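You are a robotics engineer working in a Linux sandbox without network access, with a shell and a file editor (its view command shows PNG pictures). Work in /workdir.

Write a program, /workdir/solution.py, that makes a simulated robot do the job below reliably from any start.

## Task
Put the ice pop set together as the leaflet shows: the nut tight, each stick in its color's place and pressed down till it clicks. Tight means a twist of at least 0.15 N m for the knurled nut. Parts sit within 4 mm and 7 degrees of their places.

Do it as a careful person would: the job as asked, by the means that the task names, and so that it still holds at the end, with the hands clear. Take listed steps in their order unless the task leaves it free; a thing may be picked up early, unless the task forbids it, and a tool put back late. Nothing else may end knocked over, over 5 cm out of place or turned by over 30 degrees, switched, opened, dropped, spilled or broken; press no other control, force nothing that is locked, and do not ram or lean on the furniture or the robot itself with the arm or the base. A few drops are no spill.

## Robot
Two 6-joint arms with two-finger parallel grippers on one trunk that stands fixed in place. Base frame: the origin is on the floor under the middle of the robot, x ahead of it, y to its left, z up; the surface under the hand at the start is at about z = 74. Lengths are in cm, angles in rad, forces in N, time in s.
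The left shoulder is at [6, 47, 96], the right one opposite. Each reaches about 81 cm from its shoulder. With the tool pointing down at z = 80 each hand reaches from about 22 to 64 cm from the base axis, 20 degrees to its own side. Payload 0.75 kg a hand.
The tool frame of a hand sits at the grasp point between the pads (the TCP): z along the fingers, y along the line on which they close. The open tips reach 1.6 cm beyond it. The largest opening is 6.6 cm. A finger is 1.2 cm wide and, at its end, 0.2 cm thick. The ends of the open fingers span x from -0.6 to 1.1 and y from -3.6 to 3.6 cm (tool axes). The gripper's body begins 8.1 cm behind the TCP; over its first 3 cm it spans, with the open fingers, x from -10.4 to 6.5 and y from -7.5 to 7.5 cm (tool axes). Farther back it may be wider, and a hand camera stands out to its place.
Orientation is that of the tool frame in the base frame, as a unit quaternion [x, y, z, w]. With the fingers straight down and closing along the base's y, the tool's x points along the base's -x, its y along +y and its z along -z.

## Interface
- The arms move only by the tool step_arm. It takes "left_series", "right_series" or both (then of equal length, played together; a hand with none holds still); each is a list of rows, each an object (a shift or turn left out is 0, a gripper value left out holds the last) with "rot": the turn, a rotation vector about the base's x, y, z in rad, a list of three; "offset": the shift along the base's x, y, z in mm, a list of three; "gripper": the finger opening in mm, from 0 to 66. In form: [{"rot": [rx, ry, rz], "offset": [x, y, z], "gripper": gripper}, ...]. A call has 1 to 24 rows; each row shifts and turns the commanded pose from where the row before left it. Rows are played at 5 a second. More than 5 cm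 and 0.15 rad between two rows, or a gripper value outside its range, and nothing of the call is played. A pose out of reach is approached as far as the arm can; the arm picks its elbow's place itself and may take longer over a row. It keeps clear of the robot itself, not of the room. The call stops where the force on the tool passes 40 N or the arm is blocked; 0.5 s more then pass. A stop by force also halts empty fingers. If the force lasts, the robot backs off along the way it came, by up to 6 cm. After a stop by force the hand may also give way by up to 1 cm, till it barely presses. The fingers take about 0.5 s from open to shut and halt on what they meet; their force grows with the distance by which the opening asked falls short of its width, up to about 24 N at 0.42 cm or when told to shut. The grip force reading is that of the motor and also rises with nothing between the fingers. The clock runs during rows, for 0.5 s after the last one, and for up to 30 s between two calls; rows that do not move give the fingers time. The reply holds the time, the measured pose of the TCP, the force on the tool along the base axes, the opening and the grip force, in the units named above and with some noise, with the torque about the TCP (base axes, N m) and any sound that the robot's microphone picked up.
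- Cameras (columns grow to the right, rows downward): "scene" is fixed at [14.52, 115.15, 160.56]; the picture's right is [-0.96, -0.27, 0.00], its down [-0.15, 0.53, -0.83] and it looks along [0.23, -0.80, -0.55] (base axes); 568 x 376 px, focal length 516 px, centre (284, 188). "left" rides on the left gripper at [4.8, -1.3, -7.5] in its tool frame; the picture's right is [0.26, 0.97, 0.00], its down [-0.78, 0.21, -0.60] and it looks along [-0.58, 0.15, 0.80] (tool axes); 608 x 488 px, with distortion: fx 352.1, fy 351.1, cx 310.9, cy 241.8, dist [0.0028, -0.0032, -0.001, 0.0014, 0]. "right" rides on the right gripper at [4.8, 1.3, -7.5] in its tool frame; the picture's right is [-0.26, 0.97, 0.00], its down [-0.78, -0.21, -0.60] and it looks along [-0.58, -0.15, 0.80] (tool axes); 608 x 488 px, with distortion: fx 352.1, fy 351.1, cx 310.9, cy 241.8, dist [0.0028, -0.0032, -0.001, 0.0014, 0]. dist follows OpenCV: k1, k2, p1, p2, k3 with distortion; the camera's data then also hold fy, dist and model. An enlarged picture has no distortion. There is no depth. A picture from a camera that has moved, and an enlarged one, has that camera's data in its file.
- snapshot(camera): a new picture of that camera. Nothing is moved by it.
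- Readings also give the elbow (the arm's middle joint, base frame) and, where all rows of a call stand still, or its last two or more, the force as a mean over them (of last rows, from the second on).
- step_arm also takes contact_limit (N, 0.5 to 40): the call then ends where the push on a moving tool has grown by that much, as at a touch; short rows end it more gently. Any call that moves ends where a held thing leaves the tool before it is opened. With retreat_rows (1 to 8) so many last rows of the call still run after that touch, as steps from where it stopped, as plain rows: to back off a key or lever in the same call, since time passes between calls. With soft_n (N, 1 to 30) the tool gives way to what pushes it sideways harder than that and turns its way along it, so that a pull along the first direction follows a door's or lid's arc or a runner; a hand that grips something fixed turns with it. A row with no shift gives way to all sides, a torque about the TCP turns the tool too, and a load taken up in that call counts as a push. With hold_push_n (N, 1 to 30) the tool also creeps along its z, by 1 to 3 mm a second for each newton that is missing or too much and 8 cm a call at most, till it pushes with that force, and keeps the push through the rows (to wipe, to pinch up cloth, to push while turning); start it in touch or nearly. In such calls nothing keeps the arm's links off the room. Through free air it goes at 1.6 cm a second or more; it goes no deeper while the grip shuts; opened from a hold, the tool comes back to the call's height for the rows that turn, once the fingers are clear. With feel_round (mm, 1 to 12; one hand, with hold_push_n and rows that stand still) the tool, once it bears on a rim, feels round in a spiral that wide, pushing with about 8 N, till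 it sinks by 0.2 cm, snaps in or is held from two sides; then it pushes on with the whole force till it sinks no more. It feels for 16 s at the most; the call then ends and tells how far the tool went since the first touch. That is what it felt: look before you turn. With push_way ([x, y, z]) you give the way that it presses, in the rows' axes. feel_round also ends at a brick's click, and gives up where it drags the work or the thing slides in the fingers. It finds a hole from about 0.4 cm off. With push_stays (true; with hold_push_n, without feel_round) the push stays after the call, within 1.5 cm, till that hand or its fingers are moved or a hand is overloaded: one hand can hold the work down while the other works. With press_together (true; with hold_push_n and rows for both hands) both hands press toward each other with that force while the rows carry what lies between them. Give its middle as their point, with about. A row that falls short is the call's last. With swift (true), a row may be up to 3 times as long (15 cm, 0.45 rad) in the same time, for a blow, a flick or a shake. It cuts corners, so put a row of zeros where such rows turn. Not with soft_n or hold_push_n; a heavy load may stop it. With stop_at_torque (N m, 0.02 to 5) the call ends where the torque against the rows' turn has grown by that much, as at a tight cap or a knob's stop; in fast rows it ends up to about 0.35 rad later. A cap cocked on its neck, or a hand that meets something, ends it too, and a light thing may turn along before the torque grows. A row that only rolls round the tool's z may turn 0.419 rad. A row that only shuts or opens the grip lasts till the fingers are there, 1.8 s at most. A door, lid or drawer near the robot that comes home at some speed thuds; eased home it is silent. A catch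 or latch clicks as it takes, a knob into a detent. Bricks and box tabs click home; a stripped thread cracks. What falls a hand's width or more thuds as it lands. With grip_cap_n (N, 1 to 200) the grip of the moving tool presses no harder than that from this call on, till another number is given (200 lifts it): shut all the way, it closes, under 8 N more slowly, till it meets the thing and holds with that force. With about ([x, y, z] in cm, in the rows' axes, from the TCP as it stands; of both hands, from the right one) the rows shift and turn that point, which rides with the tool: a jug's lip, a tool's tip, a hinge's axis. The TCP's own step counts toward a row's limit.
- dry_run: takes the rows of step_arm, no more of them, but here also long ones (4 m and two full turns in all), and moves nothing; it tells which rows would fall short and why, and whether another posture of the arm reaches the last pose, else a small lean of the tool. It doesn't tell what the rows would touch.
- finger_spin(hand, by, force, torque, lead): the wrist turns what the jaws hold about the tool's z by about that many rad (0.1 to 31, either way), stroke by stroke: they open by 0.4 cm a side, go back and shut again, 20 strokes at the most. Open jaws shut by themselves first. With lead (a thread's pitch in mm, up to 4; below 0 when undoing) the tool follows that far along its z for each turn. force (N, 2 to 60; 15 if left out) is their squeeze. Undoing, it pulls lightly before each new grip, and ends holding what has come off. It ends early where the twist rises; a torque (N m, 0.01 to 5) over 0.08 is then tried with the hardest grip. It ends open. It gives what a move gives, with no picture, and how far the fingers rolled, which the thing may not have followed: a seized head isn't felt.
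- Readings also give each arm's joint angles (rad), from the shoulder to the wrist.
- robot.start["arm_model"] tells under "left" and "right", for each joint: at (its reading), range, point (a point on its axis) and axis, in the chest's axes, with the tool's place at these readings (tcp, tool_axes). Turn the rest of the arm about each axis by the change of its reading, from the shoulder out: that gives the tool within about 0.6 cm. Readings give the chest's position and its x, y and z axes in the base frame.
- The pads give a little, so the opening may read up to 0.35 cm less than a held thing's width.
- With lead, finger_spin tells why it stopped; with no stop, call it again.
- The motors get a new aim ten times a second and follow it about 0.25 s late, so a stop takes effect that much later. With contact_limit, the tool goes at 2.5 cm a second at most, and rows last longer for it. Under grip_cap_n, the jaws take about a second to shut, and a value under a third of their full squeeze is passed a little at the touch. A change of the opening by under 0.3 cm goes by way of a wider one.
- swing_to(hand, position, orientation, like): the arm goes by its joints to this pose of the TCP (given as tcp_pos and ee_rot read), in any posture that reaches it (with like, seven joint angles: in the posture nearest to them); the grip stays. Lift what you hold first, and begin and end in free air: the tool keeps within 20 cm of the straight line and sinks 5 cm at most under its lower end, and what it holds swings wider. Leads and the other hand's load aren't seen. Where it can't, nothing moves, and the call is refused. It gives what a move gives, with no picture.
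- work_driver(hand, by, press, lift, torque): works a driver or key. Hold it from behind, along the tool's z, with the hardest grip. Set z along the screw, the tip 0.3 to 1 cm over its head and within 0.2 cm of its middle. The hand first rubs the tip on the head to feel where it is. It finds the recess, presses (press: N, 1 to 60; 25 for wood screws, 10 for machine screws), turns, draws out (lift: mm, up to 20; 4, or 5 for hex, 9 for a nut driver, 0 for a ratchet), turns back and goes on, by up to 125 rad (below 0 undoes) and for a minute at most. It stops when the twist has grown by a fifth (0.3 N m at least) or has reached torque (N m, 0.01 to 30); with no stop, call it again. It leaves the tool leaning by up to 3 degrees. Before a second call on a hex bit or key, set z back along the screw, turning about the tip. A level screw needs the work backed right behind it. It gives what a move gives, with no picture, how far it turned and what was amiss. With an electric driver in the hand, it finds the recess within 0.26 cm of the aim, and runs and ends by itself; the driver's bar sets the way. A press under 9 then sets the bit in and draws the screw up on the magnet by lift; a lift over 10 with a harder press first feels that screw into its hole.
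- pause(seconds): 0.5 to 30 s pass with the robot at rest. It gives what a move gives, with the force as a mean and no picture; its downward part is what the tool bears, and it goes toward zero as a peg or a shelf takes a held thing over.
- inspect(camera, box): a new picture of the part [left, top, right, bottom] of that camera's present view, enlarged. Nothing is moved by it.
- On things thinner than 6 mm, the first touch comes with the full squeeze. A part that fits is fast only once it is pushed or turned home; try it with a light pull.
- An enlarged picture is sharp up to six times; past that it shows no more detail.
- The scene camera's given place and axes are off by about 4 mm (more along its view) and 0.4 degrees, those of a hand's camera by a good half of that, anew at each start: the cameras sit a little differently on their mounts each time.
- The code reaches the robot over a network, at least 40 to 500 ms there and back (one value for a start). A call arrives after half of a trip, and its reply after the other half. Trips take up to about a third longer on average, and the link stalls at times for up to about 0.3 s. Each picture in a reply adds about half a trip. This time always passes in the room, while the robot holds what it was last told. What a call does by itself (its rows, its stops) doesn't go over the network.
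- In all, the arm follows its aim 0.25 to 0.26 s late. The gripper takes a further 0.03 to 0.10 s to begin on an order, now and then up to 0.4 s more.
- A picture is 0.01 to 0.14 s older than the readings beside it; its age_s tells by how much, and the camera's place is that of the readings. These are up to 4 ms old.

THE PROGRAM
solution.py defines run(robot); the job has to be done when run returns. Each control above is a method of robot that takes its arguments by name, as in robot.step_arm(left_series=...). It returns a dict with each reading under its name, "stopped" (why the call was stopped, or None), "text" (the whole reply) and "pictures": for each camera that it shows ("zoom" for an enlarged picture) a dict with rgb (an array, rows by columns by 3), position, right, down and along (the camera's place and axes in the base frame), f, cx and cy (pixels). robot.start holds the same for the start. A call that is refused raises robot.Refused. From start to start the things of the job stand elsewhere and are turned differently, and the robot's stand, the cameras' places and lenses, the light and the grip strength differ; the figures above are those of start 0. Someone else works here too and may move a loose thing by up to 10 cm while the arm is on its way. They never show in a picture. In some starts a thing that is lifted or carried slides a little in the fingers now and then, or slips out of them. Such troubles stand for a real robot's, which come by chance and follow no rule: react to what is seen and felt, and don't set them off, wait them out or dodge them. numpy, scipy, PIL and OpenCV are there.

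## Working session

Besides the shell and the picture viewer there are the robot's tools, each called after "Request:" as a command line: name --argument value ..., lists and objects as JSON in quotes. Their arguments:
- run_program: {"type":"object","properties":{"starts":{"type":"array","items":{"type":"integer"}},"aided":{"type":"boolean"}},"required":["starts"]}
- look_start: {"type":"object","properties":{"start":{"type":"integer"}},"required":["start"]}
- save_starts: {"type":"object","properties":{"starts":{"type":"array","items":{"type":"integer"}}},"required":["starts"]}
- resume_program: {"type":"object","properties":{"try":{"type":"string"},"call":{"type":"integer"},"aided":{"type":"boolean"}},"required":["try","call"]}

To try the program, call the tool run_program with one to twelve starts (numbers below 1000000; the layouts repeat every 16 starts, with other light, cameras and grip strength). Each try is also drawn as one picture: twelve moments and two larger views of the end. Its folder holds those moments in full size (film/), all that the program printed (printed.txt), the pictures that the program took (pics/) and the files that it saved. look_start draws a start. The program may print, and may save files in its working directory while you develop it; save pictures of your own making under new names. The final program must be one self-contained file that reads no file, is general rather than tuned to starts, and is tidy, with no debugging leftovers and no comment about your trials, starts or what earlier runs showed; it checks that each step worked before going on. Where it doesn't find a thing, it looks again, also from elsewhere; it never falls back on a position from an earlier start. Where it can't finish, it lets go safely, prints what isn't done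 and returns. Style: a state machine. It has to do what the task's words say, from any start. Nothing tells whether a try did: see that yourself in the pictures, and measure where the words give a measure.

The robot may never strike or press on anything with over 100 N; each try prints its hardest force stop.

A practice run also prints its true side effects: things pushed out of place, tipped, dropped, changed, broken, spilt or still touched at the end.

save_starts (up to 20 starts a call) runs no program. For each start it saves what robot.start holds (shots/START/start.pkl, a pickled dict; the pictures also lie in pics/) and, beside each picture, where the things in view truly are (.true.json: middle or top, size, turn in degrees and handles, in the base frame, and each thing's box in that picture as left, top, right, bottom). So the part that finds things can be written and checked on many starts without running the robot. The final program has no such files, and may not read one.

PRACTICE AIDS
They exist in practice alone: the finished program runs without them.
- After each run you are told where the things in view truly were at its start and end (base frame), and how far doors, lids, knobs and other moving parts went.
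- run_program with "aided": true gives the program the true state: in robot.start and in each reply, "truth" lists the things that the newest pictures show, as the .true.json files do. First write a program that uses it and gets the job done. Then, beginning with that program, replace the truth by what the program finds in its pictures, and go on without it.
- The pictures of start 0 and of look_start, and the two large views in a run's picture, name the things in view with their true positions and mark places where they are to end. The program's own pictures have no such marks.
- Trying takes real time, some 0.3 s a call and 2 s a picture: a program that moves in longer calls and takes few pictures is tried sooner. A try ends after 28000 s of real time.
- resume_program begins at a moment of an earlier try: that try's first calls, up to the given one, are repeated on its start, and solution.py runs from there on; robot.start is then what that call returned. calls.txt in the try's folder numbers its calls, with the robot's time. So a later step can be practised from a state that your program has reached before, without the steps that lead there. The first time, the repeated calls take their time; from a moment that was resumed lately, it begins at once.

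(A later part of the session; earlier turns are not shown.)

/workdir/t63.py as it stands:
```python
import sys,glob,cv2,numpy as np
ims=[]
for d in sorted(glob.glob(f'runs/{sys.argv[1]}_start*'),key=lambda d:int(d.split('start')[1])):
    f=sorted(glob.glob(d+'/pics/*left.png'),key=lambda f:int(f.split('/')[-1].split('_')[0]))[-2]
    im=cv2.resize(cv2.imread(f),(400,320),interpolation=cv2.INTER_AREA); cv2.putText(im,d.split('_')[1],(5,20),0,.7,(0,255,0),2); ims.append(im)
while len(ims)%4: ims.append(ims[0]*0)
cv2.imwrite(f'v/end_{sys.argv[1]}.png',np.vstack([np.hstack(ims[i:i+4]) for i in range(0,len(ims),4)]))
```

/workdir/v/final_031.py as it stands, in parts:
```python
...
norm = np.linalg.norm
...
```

View /workdir/runs/031_start97/film.png

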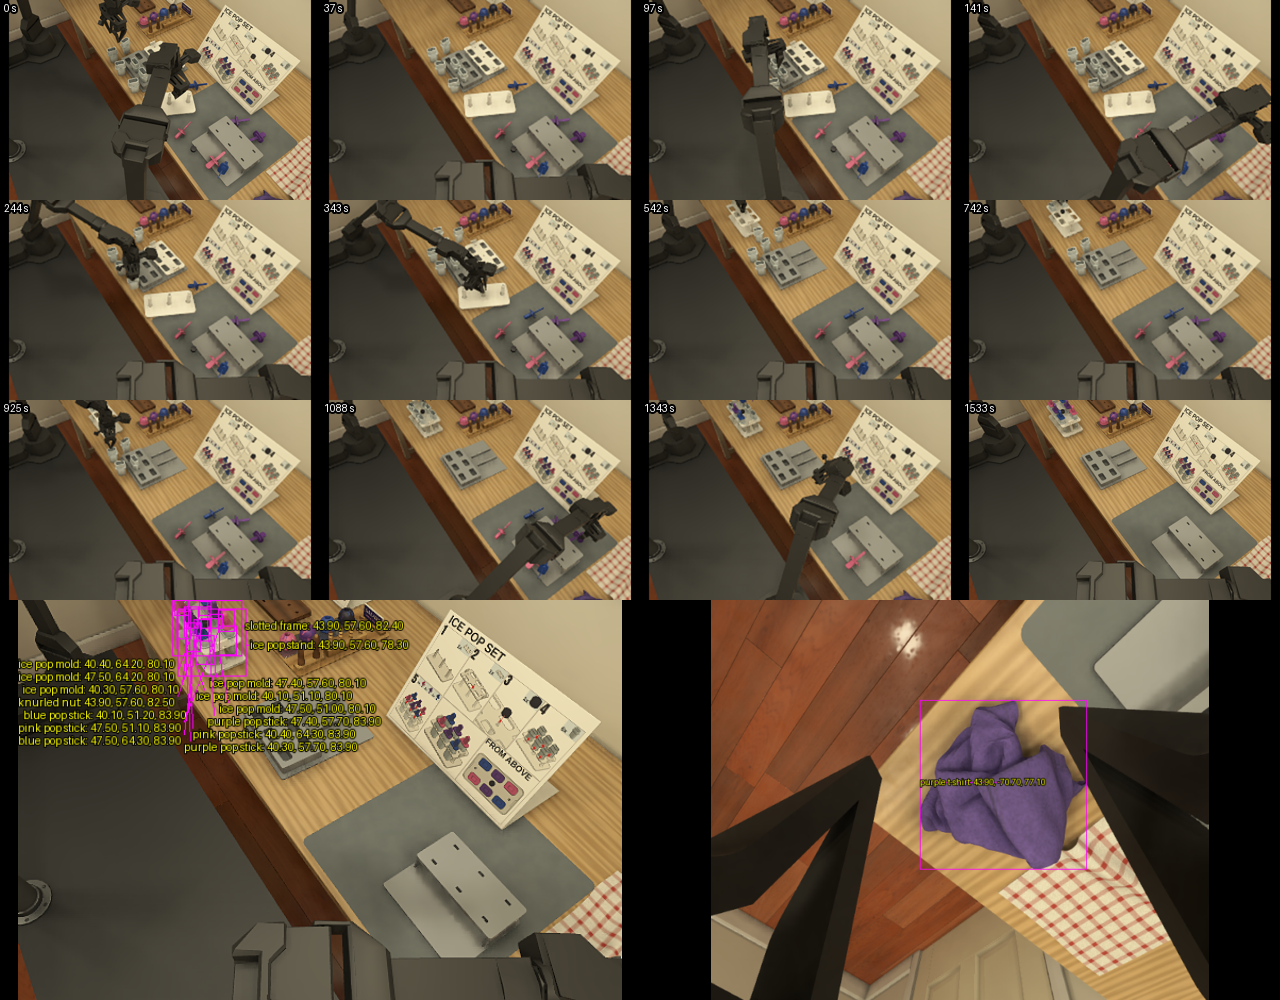

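View /workdir/v/end_031.png

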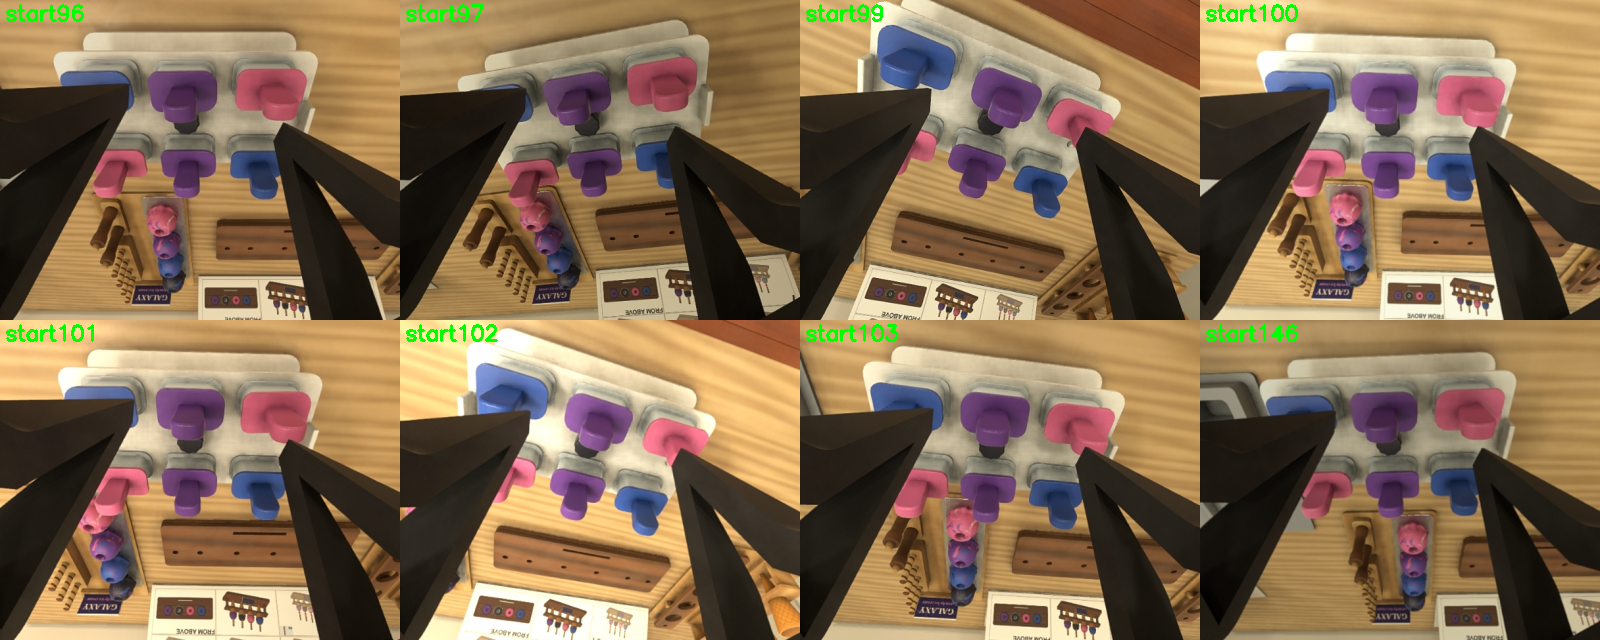

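Request:
run_program --starts '[104,105,106,107,108,109,110,111]'

```text
start 104: the program ran to its end; ended at 1600 s after 742 calls; force stops 0; side effects: none; picture: runs/032_start104/film.png
truly, at the start (base frame, cm): ice pop stand middle [52.6, 5.5, 78.3], turned -90.0 degrees; slotted frame middle [56.4, 34.0, 77.2], turned -90.0 degrees; ice pop mold middle [36.0, 18.6, 78.4], turned 2.0 degrees; ice pop mold middle [34.2, 32.5, 78.4], turned -96.0 degrees; ice pop mold middle [40.1, 12.5, 78.4], turned -95.0 degrees; ice pop mold middle [41.0, 50.8, 75.5], turned -7.0 degrees; ice pop mold middle [49.0, 51.9, 78.4], turned 66.0 degrees; ice pop mold middle [42.4, -0.1, 78.4], turned 104.0 degrees; knurled nut middle [34.2, -11.4, 74.8], turned 109.0 degrees; blue pop stick middle [65.3, -33.8, 75.8], turned -100.0 degrees; purple pop stick middle [45.8, -40.7, 75.9], turned -16.0 degrees; pink pop stick middle [38.3, -30.9, 76.8], turned -180.0 degrees; pink pop stick middle [61.5, -1.1, 76.7], turned -168.0 degrees; purple pop stick middle [68.5, -20.3, 76.8], turned -38.0 degrees; blue pop stick middle [44.0, -24.1, 77.3], turned -26.0 degrees; stick drying board middle [48.6, -22.0, 77.2], turned -90.0 degrees
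truly, at the end (base frame, cm): ice pop stand middle [41.2, 71.5, 78.3], turned 91.0 degrees; slotted frame middle [41.2, 71.5, 82.4], turned 91.0 degrees; ice pop mold middle [37.6, 78.2, 80.1], turned 91.0 degrees; ice pop mold middle [44.9, 64.9, 80.1], turned 91.0 degrees; ice pop mold middle [44.8, 78.2, 80.1], turned 91.0 degrees; ice pop mold middle [37.5, 71.5, 80.1], turned 91.0 degrees; ice pop mold middle [37.6, 64.8, 80.1], turned 91.0 degrees; ice pop mold middle [44.7, 71.5, 80.1], turned -89.0 degrees; knurled nut middle [41.2, 71.5, 82.5], turned -91.0 degrees; blue pop stick middle [44.8, 78.3, 83.9], turned 91.0 degrees; purple pop stick middle [37.6, 71.5, 83.9], turned 91.0 degrees; pink pop stick middle [44.9, 64.9, 83.9], turned 91.0 degrees; pink pop stick middle [37.6, 78.2, 83.9], turned 91.0 degrees; purple pop stick middle [44.8, 71.5, 83.9], turned 90.0 degrees; blue pop stick middle [37.6, 64.8, 83.9], turned 91.0 degrees; purple t-shirt middle [43.9, -50.7, 77.0], its own corners (two of the hem, then the upper outer ends) [[38.3, -58.6, 74.2], [36.2, -41.1, 74.5], [43.1, -44.1, 74.1], [43.9, -52.9, 74.1]], the middle of its top edge [45.9, -43.0, 74.5], 19% lying open
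STAND: the stick did not stay where it was put
The nut has taken a twist of 0.35 N m.
The ice pop set is put together.

start 105: the program ran to its end; ended at 1295 s after 720 calls; force stops 0; side effects: none; picture: runs/032_start105/film.png
truly, at the start (base frame, cm): ice pop stand middle [50.6, -6.4, 78.3], turned -90.0 degrees; slotted frame middle [57.6, 24.8, 77.2], turned -91.0 degrees; ice pop mold middle [38.5, 42.7, 75.5], turned 179.0 degrees; ice pop mold middle [32.8, 17.5, 78.4], turned -38.0 degrees; ice pop mold middle [35.5, 5.6, 78.4], turned -34.0 degrees; ice pop mold middle [47.0, 32.2, 78.9], turned -91.0 degrees; ice pop mold middle [61.2, 8.6, 78.4], turned -173.0 degrees; ice pop mold middle [38.4, -8.3, 78.4], turned 173.0 degrees; knurled nut middle [61.2, -18.6, 74.8], turned -92.0 degrees; blue pop stick middle [64.7, -14.9, 76.8], turned -78.0 degrees; purple pop stick middle [35.8, -19.0, 76.8], turned 108.0 degrees; pink pop stick middle [40.2, -13.4, 75.8], turned 144.0 degrees; pink pop stick middle [37.6, -40.9, 76.8], turned -69.0 degrees; purple pop stick middle [70.1, -33.4, 76.8], turned 10.0 degrees; blue pop stick middle [44.3, -29.9, 77.3], turned 61.0 degrees; stick drying board middle [48.6, -32.0, 77.2], turned -90.0 degrees
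truly, at the end (base frame, cm): ice pop stand middle [41.8, 63.8, 78.3], turned 92.0 degrees; slotted frame middle [41.8, 63.9, 82.4], turned 92.0 degrees; ice pop mold middle [45.5, 63.9, 80.1], turned 91.0 degrees; ice pop mold middle [45.2, 70.6, 80.1], turned 92.0 degrees; ice pop mold middle [38.5, 57.1, 80.1], turned 92.0 degrees; ice pop mold middle [45.7, 57.5, 80.1], turned 92.0 degrees; ice pop mold middle [38.3, 63.9, 80.1], turned 92.0 degrees; ice pop mold middle [38.1, 70.4, 80.1], turned 91.0 degrees; knurled nut middle [41.8, 63.8, 82.5], turned -22.0 degrees; blue pop stick middle [38.5, 57.0, 83.9], turned 91.0 degrees; purple pop stick middle [38.3, 63.9, 83.9], turned 92.0 degrees; pink pop stick middle [38.2, 70.4, 84.0], turned -88.0 degrees; pink pop stick middle [45.7, 57.4, 83.9], turned 92.0 degrees; purple pop stick middle [45.5, 64.0, 83.9], turned -89.0 degrees; blue pop stick middle [45.2, 70.5, 84.0], turned 92.0 degrees; purple t-shirt middle [43.9, -60.7, 77.1], its own corners (two of the hem, then the upper outer ends) [[38.3, -68.6, 74.2], [36.1, -51.2, 74.5], [43.0, -54.1, 74.1], [43.9, -62.9, 74.1]], the middle of its top edge [45.6, -53.3, 74.6], 19% lying open
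The nut has taken a twist of 0.36 N m.
The ice pop set is put together.

start 106: the program ran to its end; ended at 1351 s after 699 calls; force stops 0; side effects: none; picture: runs/032_start106/film.png
truly, at the start (base frame, cm): ice pop stand middle [46.9, -0.9, 78.3], turned -88.0 degrees; slotted frame middle [51.8, 28.3, 77.2], turned -90.0 degrees; ice pop mold middle [29.6, 18.4, 78.4], turned 78.0 degrees; ice pop mold middle [33.6, 3.9, 78.4], turned -69.0 degrees; ice pop mold middle [32.1, 11.3, 78.4], turned -84.0 degrees; ice pop mold middle [41.0, 35.6, 78.9], turned -90.0 degrees; ice pop mold middle [41.3, 49.5, 78.4], turned -98.0 degrees; ice pop mold middle [60.5, 1.3, 78.4], turned -99.0 degrees; knurled nut middle [41.3, -42.2, 74.8], turned 33.0 degrees; blue pop stick middle [30.5, -35.6, 76.8], turned -91.0 degrees; purple pop stick middle [31.5, -20.9, 76.8], turned -147.0 degrees; pink pop stick middle [60.6, -36.4, 76.8], turned -90.0 degrees; pink pop stick middle [58.2, -25.3, 75.8], turned -68.0 degrees; purple pop stick middle [59.9, -17.7, 75.8], turned -127.0 degrees; blue pop stick middle [36.1, -41.6, 75.4], turned 92.0 degrees; stick drying board middle [43.6, -27.0, 77.2], turned -90.0 degrees
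truly, at the end (base frame, cm): ice pop stand middle [39.5, 68.3, 78.3], turned -90.0 degrees; slotted frame middle [39.6, 68.3, 82.4], turned 90.0 degrees; ice pop mold middle [36.1, 61.6, 80.1], turned -90.0 degrees; ice pop mold middle [36.0, 75.0, 80.1], turned 90.0 degrees; ice pop mold middle [43.3, 75.0, 80.1], turned 90.0 degrees; ice pop mold middle [43.1, 61.8, 80.1], turned 90.0 degrees; ice pop mold middle [43.2, 68.2, 80.1], turned -90.0 degrees; ice pop mold middle [36.1, 68.3, 80.1], turned 90.0 degrees; knurled nut middle [39.5, 68.3, 82.5], turned -94.0 degrees; blue pop stick middle [43.4, 75.1, 83.9], turned -90.0 degrees; purple pop stick middle [36.1, 68.4, 83.9], turned 90.0 degrees; pink pop stick middle [43.2, 61.8, 83.9], turned 91.0 degrees; pink pop stick middle [36.0, 74.9, 83.9], turned 90.0 degrees; purple pop stick middle [43.2, 68.3, 83.9], turned 90.0 degrees; blue pop stick middle [36.1, 61.5, 83.9], turned -90.0 degrees; purple t-shirt middle [38.9, -55.7, 77.1], its own corners (two of the hem, then the upper outer ends) [[33.3, -63.6, 74.2], [31.1, -46.2, 74.5], [38.0, -49.1, 74.1], [38.9, -57.9, 74.1]], the middle of its top edge [40.7, -48.2, 74.6], 19% lying open
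The nut has taken a twist of 0.35 N m.
STICKS: the stick is not where it was
The ice pop set is put together.

start 107: the program ran to its end; ended at 1178 s after 638 calls; force stops 0; side effects: none; picture: runs/032_start107/film.png
truly, at the start (base frame, cm): ice pop stand middle [47.6, 5.5, 78.3], turned -90.0 degrees; slotted frame middle [51.4, 34.0, 77.2], turned -90.0 degrees; ice pop mold middle [32.4, 18.6, 78.4], turned -139.0 degrees; ice pop mold middle [29.8, 2.9, 78.4], turned -124.0 degrees; ice pop mold middle [39.0, 54.6, 78.4], turned -96.0 degrees; ice pop mold middle [58.6, 16.8, 78.4], turned 28.0 degrees; ice pop mold middle [28.8, 38.0, 78.4], turned 68.0 degrees; ice pop mold middle [40.6, 26.8, 78.9], turned -90.0 degrees; knurled nut middle [38.5, -27.9, 75.3], turned 116.0 degrees; blue pop stick middle [40.9, -9.2, 75.8], turned -116.0 degrees; purple pop stick middle [33.7, -18.9, 75.8], turned -90.0 degrees; pink pop stick middle [33.7, -4.1, 76.8], turned 40.0 degrees; pink pop stick middle [28.7, 10.6, 76.8], turned 179.0 degrees; purple pop stick middle [61.8, -12.8, 76.8], turned -74.0 degrees; blue pop stick middle [30.1, -10.8, 76.8], turned 78.0 degrees; mold drying board middle [44.6, 34.0, 75.5], turned -90.0 degrees
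truly, at the end (base frame, cm): ice pop stand middle [41.8, 72.4, 78.3], turned -90.0 degrees; slotted frame middle [41.9, 72.3, 82.4], turned 90.0 degrees; ice pop mold middle [45.5, 65.7, 80.1], turned -90.0 degrees; ice pop mold middle [45.6, 78.9, 80.1], turned 90.0 degrees; ice pop mold middle [38.3, 65.8, 80.1], turned -91.0 degrees; ice pop mold middle [38.2, 72.2, 80.1], turned -90.0 degrees; ice pop mold middle [45.6, 72.4, 80.1], turned -90.0 degrees; ice pop mold middle [38.2, 79.0, 80.1], turned 90.0 degrees; knurled nut middle [41.8, 72.4, 82.5], turned 63.0 degrees; blue pop stick middle [38.3, 65.8, 84.0], turned -90.0 degrees; purple pop stick middle [38.2, 72.2, 83.9], turned -90.0 degrees; pink pop stick middle [38.2, 79.0, 83.9], turned 90.0 degrees; pink pop stick middle [45.5, 65.8, 83.9], turned 90.0 degrees; purple pop stick middle [45.6, 72.5, 83.9], turned 91.0 degrees; blue pop stick middle [45.6, 78.8, 84.0], turned -90.0 degrees; purple t-shirt middle [38.9, -50.7, 77.1], its own corners (two of the hem, then the upper outer ends) [[33.3, -58.6, 74.2], [31.1, -41.2, 74.5], [38.0, -44.1, 74.1], [38.9, -52.9, 74.1]], the middle of its top edge [40.6, -43.3, 74.6], 19% lying open
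The nut has taken a twist of 0.36 N m.
The ice pop set is put together.

start 108: the program ran to its end; ended at 1311 s after 695 calls; force stops 0; side effects: none; picture: runs/032_start108/film.png
truly, at the start (base frame, cm): ice pop stand middle [56.2, 14.3, 78.3], turned -125.0 degrees; slotted frame middle [56.4, 44.0, 77.2], turned -90.0 degrees; ice pop mold middle [45.0, 61.2, 75.5], turned 18.0 degrees; ice pop mold middle [33.8, 38.7, 78.4], turned -64.0 degrees; ice pop mold middle [35.6, 63.9, 78.4], turned -171.0 degrees; ice pop mold middle [37.7, 21.2, 78.4], turned -30.0 degrees; ice pop mold middle [32.3, 30.4, 78.4], turned -74.0 degrees; ice pop mold middle [32.7, 49.2, 78.4], turned -92.0 degrees; knurled nut middle [38.5, -23.8, 74.8], turned 174.0 degrees; blue pop stick middle [36.0, 10.2, 76.8], turned 116.0 degrees; purple pop stick middle [32.1, -2.9, 76.8], turned -91.0 degrees; pink pop stick middle [45.6, -11.2, 76.3], turned 106.0 degrees; pink pop stick middle [68.4, -24.8, 76.8], turned -14.0 degrees; purple pop stick middle [51.4, -23.3, 80.3], turned -135.0 degrees; blue pop stick middle [67.9, -10.9, 76.8], turned 28.0 degrees; stick drying board middle [48.6, -12.0, 77.2], turned -90.0 degrees
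truly, at the end (base frame, cm): ice pop stand middle [44.7, 74.0, 78.3], turned 0.0 degrees; slotted frame middle [44.7, 73.9, 82.4], turned 0.0 degrees; ice pop mold middle [44.8, 77.6, 80.1], turned 0.0 degrees; ice pop mold middle [38.0, 77.5, 80.1], turned 0.0 degrees; ice pop mold middle [51.2, 77.6, 80.1], turned 180.0 degrees; ice pop mold middle [51.2, 70.4, 80.1], turned 0.0 degrees; ice pop mold middle [38.2, 70.4, 80.1], turned 0.0 degrees; ice pop mold middle [44.8, 70.4, 80.1], turned -180.0 degrees; knurled nut middle [44.7, 74.0, 82.5], turned 86.0 degrees; blue pop stick middle [51.3, 70.4, 83.9], turned 180.0 degrees; purple pop stick middle [44.9, 70.4, 84.0], turned 0.0 degrees; pink pop stick middle [51.3, 77.6, 83.9], turned -179.0 degrees; pink pop stick middle [38.3, 70.4, 83.9], turned 180.0 degrees; purple pop stick middle [44.9, 77.6, 83.9], turned 1.0 degrees; blue pop stick middle [38.1, 77.5, 83.9], turned -179.0 degrees; purple t-shirt middle [43.9, -40.7, 77.1], its own corners (two of the hem, then the upper outer ends) [[38.3, -48.6, 74.2], [36.1, -31.2, 74.5], [43.0, -34.1, 74.1], [43.9, -42.9, 74.1]], the middle of its top edge [45.6, -33.3, 74.6], 19% lying open
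The nut has taken a twist of 0.32 N m.
The ice pop set is put together.

start 109: the program ran to its end; ended at 1199 s after 673 calls; force stops 0; side effects: none; picture: runs/032_start109/film.png
truly, at the start (base frame, cm): ice pop stand middle [40.1, 6.6, 78.3], turned -107.0 degrees; slotted frame middle [51.4, 34.0, 77.2], turned -90.0 degrees; ice pop mold middle [28.4, 39.1, 78.4], turned 78.0 degrees; ice pop mold middle [34.6, 34.0, 78.9], turned -90.0 degrees; ice pop mold middle [34.8, 51.2, 78.4], turned 63.0 degrees; ice pop mold middle [40.6, 34.0, 78.9], turned -90.0 degrees; ice pop mold middle [59.7, 9.9, 78.4], turned 136.0 degrees; knurled nut middle [32.3, -19.8, 74.8], turned 147.0 degrees; blue pop stick middle [58.6, -7.5, 76.8], turned 90.0 degrees; purple pop stick middle [59.9, 0.3, 76.8], turned -22.0 degrees; pink pop stick middle [36.7, -41.0, 75.6], turned 67.0 degrees; pink pop stick middle [68.2, -22.1, 76.8], turned -6.0 degrees; purple pop stick middle [35.6, -23.7, 76.4], turned -88.0 degrees; blue pop stick middle [35.2, -6.6, 76.7], turned 102.0 degrees; mold drying board middle [44.6, 34.0, 75.5], turned -90.0 degrees; stick drying board middle [44.1, -20.3, 77.2], turned -88.0 degrees
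truly, at the end (base frame, cm): ice pop stand middle [39.5, 69.2, 78.3], turned -89.0 degrees; slotted frame middle [39.5, 69.3, 82.4], turned 91.0 degrees; ice pop mold middle [43.2, 69.3, 80.1], turned -90.0 degrees; ice pop mold middle [36.0, 62.6, 80.1], turned 90.0 degrees; ice pop mold middle [43.2, 76.0, 80.1], turned 91.0 degrees; ice pop mold middle [35.8, 75.9, 80.1], turned 91.0 degrees; ice pop mold middle [43.3, 62.7, 80.1], turned 91.0 degrees; ice pop mold middle [35.9, 69.1, 80.1], turned -89.0 degrees; knurled nut middle [39.5, 69.2, 82.5], turned 100.0 degrees; blue pop stick middle [36.0, 62.6, 84.0], turned -89.0 degrees; purple pop stick middle [43.2, 69.3, 84.0], turned 90.0 degrees; pink pop stick middle [43.3, 62.7, 84.0], turned -89.0 degrees; pink pop stick middle [35.9, 75.9, 83.9], turned -89.0 degrees; purple pop stick middle [35.9, 69.1, 83.9], turned -90.0 degrees; blue pop stick middle [43.2, 75.9, 84.0], turned -89.0 degrees; purple t-shirt middle [38.9, -50.7, 77.0], its own corners (two of the hem, then the upper outer ends) [[33.3, -58.6, 74.2], [31.1, -41.2, 74.5], [38.2, -44.1, 74.1], [38.9, -52.9, 74.1]], the middle of its top edge [40.7, -43.5, 74.2], 19% lying open
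The nut has taken a twist of 0.35 N m.
The ice pop set is put together.

start 110: the program ran to its end; ended at 1678 s after 882 calls; force stops 0; side effects: none; picture: runs/032_start110/film.png
truly, at the start (base frame, cm): ice pop stand middle [57.6, 0.5, 78.3], turned -90.0 degrees; slotted frame middle [61.4, 29.0, 77.2], turned -90.0 degrees; ice pop mold middle [37.9, 36.6, 78.4], turned -1.0 degrees; ice pop mold middle [42.7, 46.0, 78.4], turned 145.0 degrees; ice pop mold middle [36.8, 25.9, 78.4], turned 87.0 degrees; ice pop mold middle [58.4, 49.6, 78.4], turned -87.0 degrees; ice pop mold middle [40.7, 11.8, 78.4], turned 61.0 degrees; ice pop mold middle [73.5, 27.2, 78.4], turned -120.0 degrees; knurled nut middle [74.3, -26.5, 74.8], turned 157.0 degrees; blue pop stick middle [39.7, -20.2, 76.8], turned 81.0 degrees; purple pop stick middle [66.3, -13.3, 76.8], turned -95.0 degrees; pink pop stick middle [48.5, 1.2, 75.6], turned 121.0 degrees; pink pop stick middle [50.0, -31.3, 76.3], turned 5.0 degrees; purple pop stick middle [43.3, -28.6, 75.8], turned -101.0 degrees; blue pop stick middle [42.0, -6.2, 76.8], turned 88.0 degrees; mold drying board middle [54.6, 29.0, 75.5], turned -90.0 degrees
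truly, at the end (base frame, cm): ice pop stand middle [44.8, 63.3, 78.3], turned 89.0 degrees; slotted frame middle [44.8, 63.3, 82.4], turned -90.0 degrees; ice pop mold middle [41.2, 70.0, 80.1], turned 90.0 degrees; ice pop mold middle [48.4, 69.8, 80.1], turned -91.0 degrees; ice pop mold middle [41.0, 56.8, 80.1], turned -90.0 degrees; ice pop mold middle [41.2, 63.3, 80.1], turned -91.0 degrees; ice pop mold middle [48.2, 56.6, 80.1], turned -91.0 degrees; ice pop mold middle [48.4, 63.3, 80.1], turned -90.0 degrees; knurled nut middle [44.8, 63.3, 82.5], turned -140.0 degrees; blue pop stick middle [48.4, 69.8, 83.9], turned 89.0 degrees; purple pop stick middle [48.4, 63.4, 84.0], turned 90.0 degrees; pink pop stick middle [41.3, 69.9, 83.9], turned -90.0 degrees; pink pop stick middle [48.3, 56.5, 83.9], turned -90.0 degrees; purple pop stick middle [41.2, 63.3, 83.9], turned -90.0 degrees; blue pop stick middle [41.0, 56.7, 83.9], turned 90.0 degrees; purple t-shirt middle [48.9, -55.7, 77.1], its own corners (two of the hem, then the upper outer ends) [[43.3, -63.6, 74.2], [41.1, -46.2, 74.5], [48.0, -49.1, 74.1], [48.9, -57.9, 74.1]], the middle of its top edge [50.6, -48.3, 74.6], 19% lying open
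The nut has taken a twist of 0.35 N m.
STICKS: stopped in row 6 (right hand): the held thing left the tool; the commanded pose is now the measured one
STICKS: the right arm cannot reach that pose
The ice pop set is put together.

start 111: the program ran to its end; ended at 1377 s after 727 calls; force stops 0; side effects: none; picture: runs/032_start111/film.png
truly, at the start (base frame, cm): ice pop stand middle [55.7, -2.5, 78.3], turned -5.0 degrees; slotted frame middle [56.4, 19.0, 77.2], turned -90.0 degrees; ice pop mold middle [34.0, 28.1, 78.4], turned -178.0 degrees; ice pop mold middle [34.7, -14.4, 78.4], turned -117.0 degrees; ice pop mold middle [57.5, -20.0, 78.4], turned 170.0 degrees; ice pop mold middle [32.8, 19.7, 78.4], turned -134.0 degrees; ice pop mold middle [32.6, 11.0, 78.4], turned 95.0 degrees; ice pop mold middle [38.7, 36.8, 78.4], turned 38.0 degrees; knurled nut middle [40.8, -16.3, 74.8], turned 88.0 degrees; blue pop stick middle [62.8, -36.3, 75.8], turned 85.0 degrees; purple pop stick middle [40.1, -22.7, 76.8], turned 69.0 degrees; pink pop stick middle [37.4, -53.1, 76.8], turned -166.0 degrees; pink pop stick middle [35.9, 4.9, 76.8], turned 122.0 degrees; blue pop stick middle [70.3, -38.6, 75.8], turned 12.0 degrees; mold drying board middle [49.6, 19.0, 75.5], turned -90.0 degrees; stick drying board middle [48.0, -36.2, 77.2], turned -90.0 degrees
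truly, at the end (base frame, cm): ice pop stand middle [44.5, 55.5, 78.3], turned -91.0 degrees; slotted frame middle [44.6, 55.4, 82.4], turned 89.0 degrees; ice pop mold middle [48.2, 61.9, 80.1], turned -90.0 degrees; ice pop mold middle [48.3, 55.4, 80.1], turned 90.0 degrees; ice pop mold middle [40.9, 55.5, 80.1], turned -90.0 degrees; ice pop mold middle [48.1, 48.8, 80.1], turned 90.0 degrees; ice pop mold middle [41.0, 62.0, 80.1], turned -90.0 degrees; ice pop mold middle [41.0, 48.9, 80.1], turned 90.0 degrees; knurled nut middle [44.5, 55.5, 82.5], turned 163.0 degrees; blue pop stick middle [48.3, 62.0, 83.9], turned -90.0 degrees; purple pop stick middle [40.9, 55.5, 83.9], turned -91.0 degrees; pink pop stick middle [48.2, 48.7, 84.0], turned 90.0 degrees; pink pop stick middle [41.0, 62.0, 83.9], turned 90.0 degrees; purple pop stick middle [48.3, 55.3, 83.9], turned -90.0 degrees; blue pop stick middle [41.0, 48.9, 83.9], turned 90.0 degrees; purple t-shirt middle [43.9, -65.7, 77.1], its own corners (two of the hem, then the upper outer ends) [[38.3, -73.6, 74.2], [36.1, -56.2, 74.5], [43.0, -59.1, 74.1], [43.9, -67.9, 74.1]], the middle of its top edge [45.6, -58.3, 74.6], 19% lying open
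The nut has taken a twist of 0.38 N m.
The ice pop set is put together.
```

```bash
cd /workdir && export OMP_NUM_THREADS=1 && python t63.py 032; cmp solution.py runs/032_start111/solution.py && cmp solution.py runs/031_start96/solution.py && echo same; grep -n "open(\|np.load\|pickle\|imread\|imwrite\|truth\|import " solution.py; grep -n "#" solution.py | grep -v "# -----" | cut -c1-170; grep -n -i "start [0-9]\|trial\|earlier\|runs\b" solution.py
```

```text
same
5:import collections
6:import enum
7:import functools
8:import itertools
10:import cv2
11:import numpy as np
12:from scipy import ndimage, sparse, spatial
543:# Ranges of the angle around gray in the plane of log(R/G) and log(B/G), in degrees.
1212:# The rail, the motor, the bracket, the camera and the wrist: least and most x, half width in y, least and most z.
1216:# The x and z of the upper front edge of the robot's trunk.
1661:# Where a part is tried on its pins, one after the other: shifts along x and y, and a turn.
1664:# How a load may have moved in the fingers, a little or a lot: turns about and shifts along the tool's axes.
1789:            # Its rim and its flange give many parallel lines, which match at more than one lean.
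1984:# The heights above the table at which a part may have come to lie.
1986:# A mold may lean toward or away from the hand's camera by more than its picture shows.
1988:# How the set may have slid or turned on the table under the hand's work.
105:    """A plate of half width a and half thickness b that runs along z and has a rounded end."""
2328:        """Runs the nut down stroke by stroke; a light push keeps the stand from turning along."""
```

View /workdir/runs/032_start110/film.png

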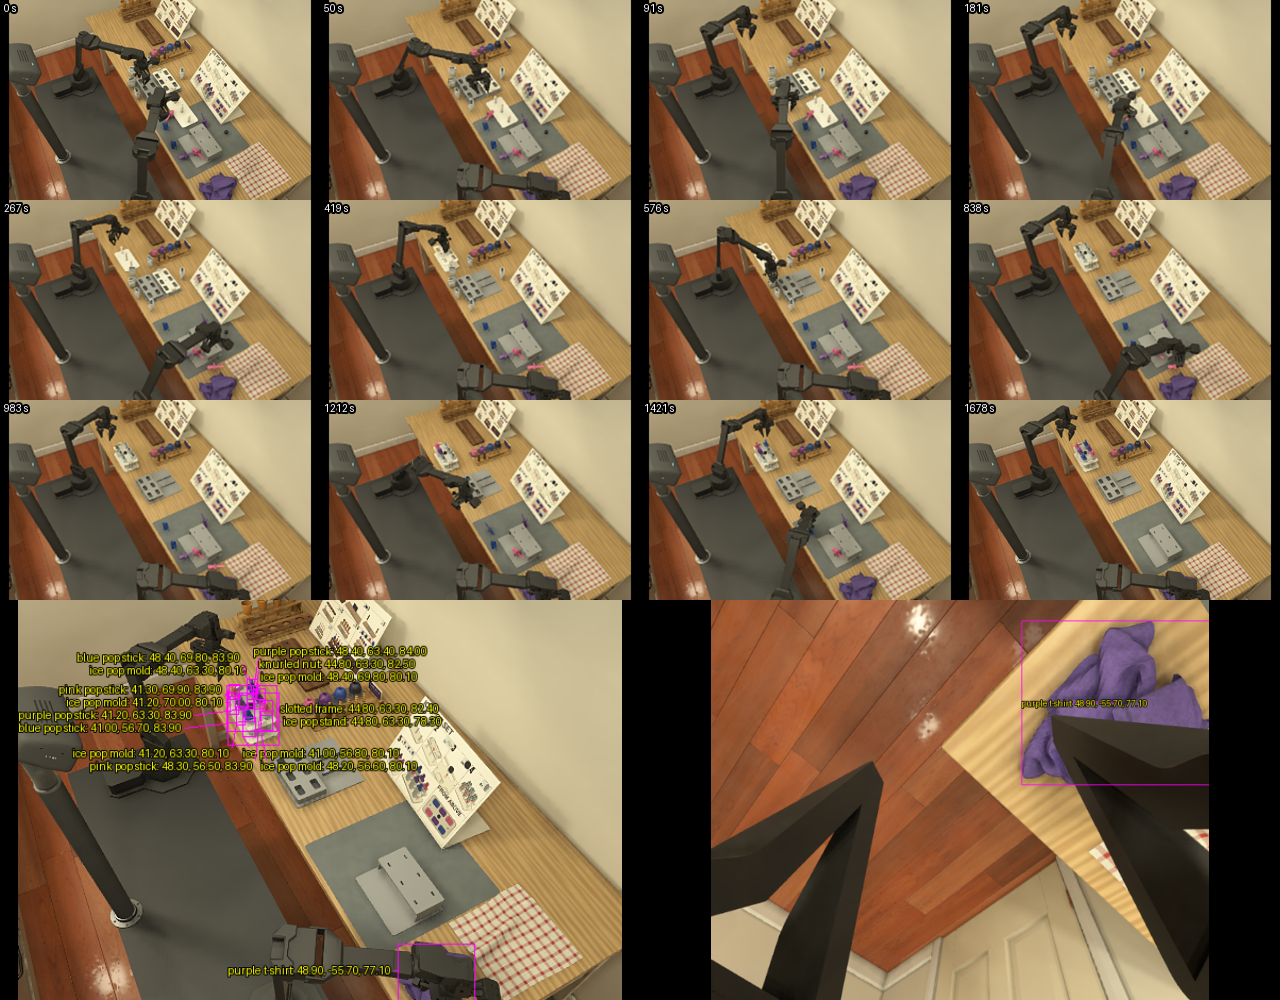

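View /workdir/v/end_032.png

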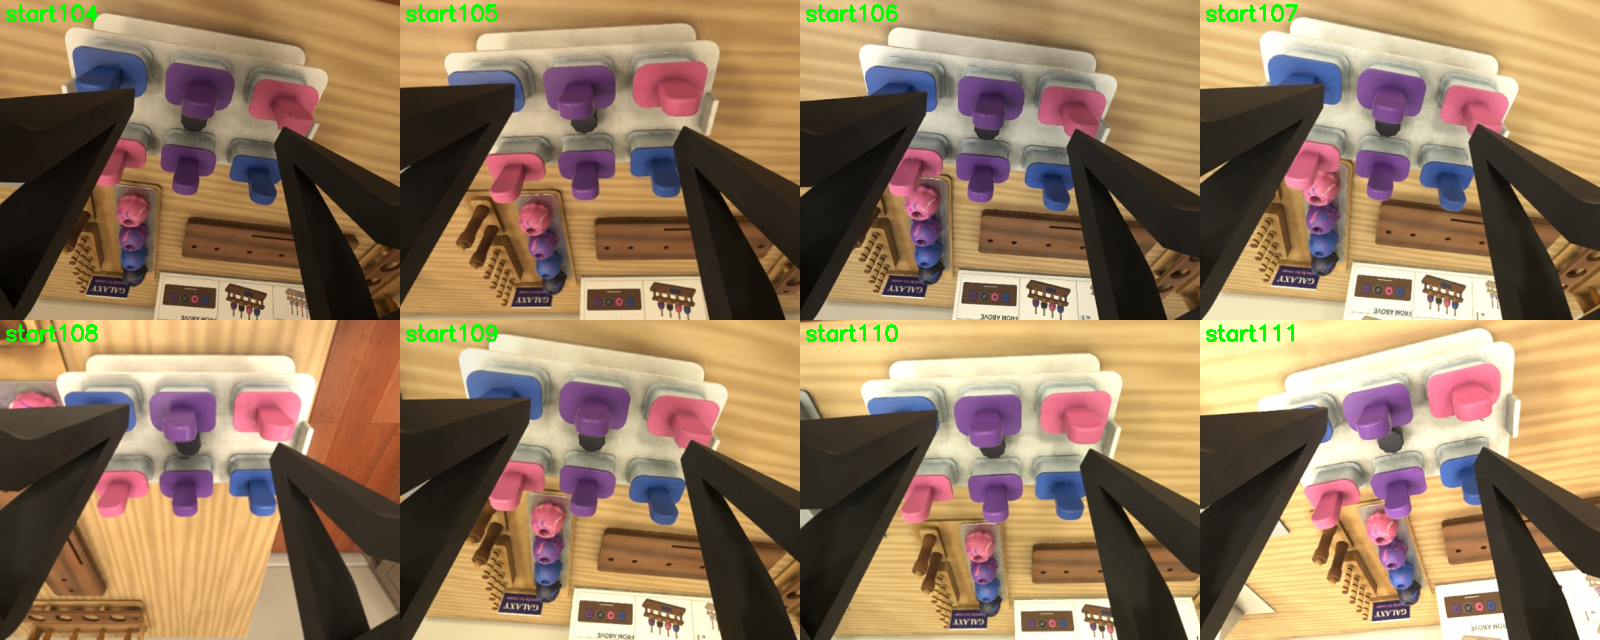

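```bash
cd /workdir; python - <<'E'
import numpy as np
# true end middles as reported by the runs: stand (x, y, turn), then sticks blue, purple, pink, pink, purple, blue
D={96:[(45.6,64.9,89),(42.1,58.4,90),(49.3,65.0,89),(49.2,58.3,-91),(42.1,71.7,90),(42.2,65.0,90),(49.4,71.6,90)],
97:[(43.9,57.6,89),(40.1,51.2,89),(47.4,57.7,88),(47.5,51.1,-91),(40.4,64.3,90),(40.3,57.7,90),(47.5,64.3,89)],
146:[(41.1,61.9,-90),(37.5,55.3,90),(37.4,61.9,90),(44.6,55.4,90),(37.4,68.5,-90),(44.8,62.0,-89),(44.6,68.4,-90)],
99:[(33.8,76.6,-90),(37.3,83.3,90),(37.4,76.6,-90),(30.2,83.2,-90),(37.4,70.0,-89),(30.3,76.6,-89),(30.1,69.8,-90)],
100:[(43.4,66.2,90),(46.9,72.8,-89),(39.8,66.1,-90),(39.7,72.9,90),(47.0,59.6,91),(47.0,66.4,-88),(39.9,59.6,-90)],
101:[(41.2,64.4,89),(37.6,57.8,-90),(44.8,64.4,90),(44.7,57.8,-90),(37.8,71.1,91),(37.7,64.6,89),(45.0,71.0,-91)],
102:[(36.0,74.5,90),(39.7,81.1,-90),(39.6,74.5,-91),(39.6,67.8,-90),(32.5,81.3,-90),(32.4,74.6,-91),(32.3,67.9,89)],
103:[(40.1,67.6,90),(36.5,61.1,89),(43.7,67.6,-90),(36.6,74.3,-91),(43.8,61.2,-91),(36.4,67.6,-91),(43.8,74.3,89)],
104:[(41.2,71.5,91),(44.8,78.3,91),(37.6,71.5,91),(44.9,64.9,91),(37.6,78.2,91),(44.8,71.5,90),(37.6,64.8,91)],
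105:[(41.8,63.8,92),(38.5,57.0,91),(38.3,63.9,92),(38.2,70.4,-88),(45.7,57.4,92),(45.5,64.0,-89),(45.2,70.5,92)],
106:[(39.5,68.3,-90),(43.4,75.1,-90),(36.1,68.4,90),(43.2,61.8,91),(36.0,74.9,90),(43.2,68.3,90),(36.1,61.5,-90)],
107:[(41.8,72.4,-90),(38.3,65.8,-90),(38.2,72.2,-90),(38.2,79.0,90),(45.5,65.8,90),(45.6,72.5,91),(45.6,78.8,-90)],
108:[(44.7,74.0,0),(51.3,70.4,180),(44.9,70.4,0),(51.3,77.6,-179),(38.3,70.4,180),(44.9,77.6,1),(38.1,77.5,-179)],
109:[(39.5,69.2,-89),(36.0,62.6,-89),(43.2,69.3,90),(43.3,62.7,-89),(35.9,75.9,-89),(35.9,69.1,-90),(43.2,75.9,-89)],
110:[(44.8,63.3,89),(48.4,69.8,89),(48.4,63.4,90),(41.3,69.9,-90),(48.3,56.5,-90),(41.2,63.3,-90),(41.0,56.7,90)],
111:[(44.5,55.5,-91),(48.3,62.0,-90),(40.9,55.5,-91),(48.2,48.7,90),(41.0,62.0,90),(48.3,55.3,-90),(41.0,48.9,90)]}
S={'b':[(6.6,-3.6),(-6.6,3.6)],'u':[(0,3.6),(0,-3.6)],'p':[(6.6,3.6),(-6.6,-3.6)]}
for s,(st,*ks) in D.items():
    a=np.radians(st[2]);R=np.array([[np.cos(a),-np.sin(a)],[np.sin(a),np.cos(a)]])
    e=[min(np.linalg.norm((np.array(k[:2])-st[:2])@R-q) for q in S[c]) for k,c in zip(ks,'buppub')]
    print(s,'worst %.1f mm'%(10*max(e)),'worst turn',max(abs((k[2]-st[2]+90)%180-90) for k in ks))
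E
```

```text
96 worst 2.2 mm worst turn 1
97 worst 2.0 mm worst turn 1
146 worst 1.4 mm worst turn 1
99 worst 2.2 mm worst turn 1
100 worst 2.0 mm worst turn 2
101 worst 1.7 mm worst turn 2
102 worst 2.2 mm worst turn 1
103 worst 2.2 mm worst turn 1
104 worst 2.0 mm worst turn 1
105 worst 2.6 mm worst turn 1
106 worst 3.6 mm worst turn 1
107 worst 2.8 mm worst turn 1
108 worst 2.0 mm worst turn 1
109 worst 2.2 mm worst turn 1
110 worst 1.6 mm worst turn 1
111 worst 2.6 mm worst turn 1
```

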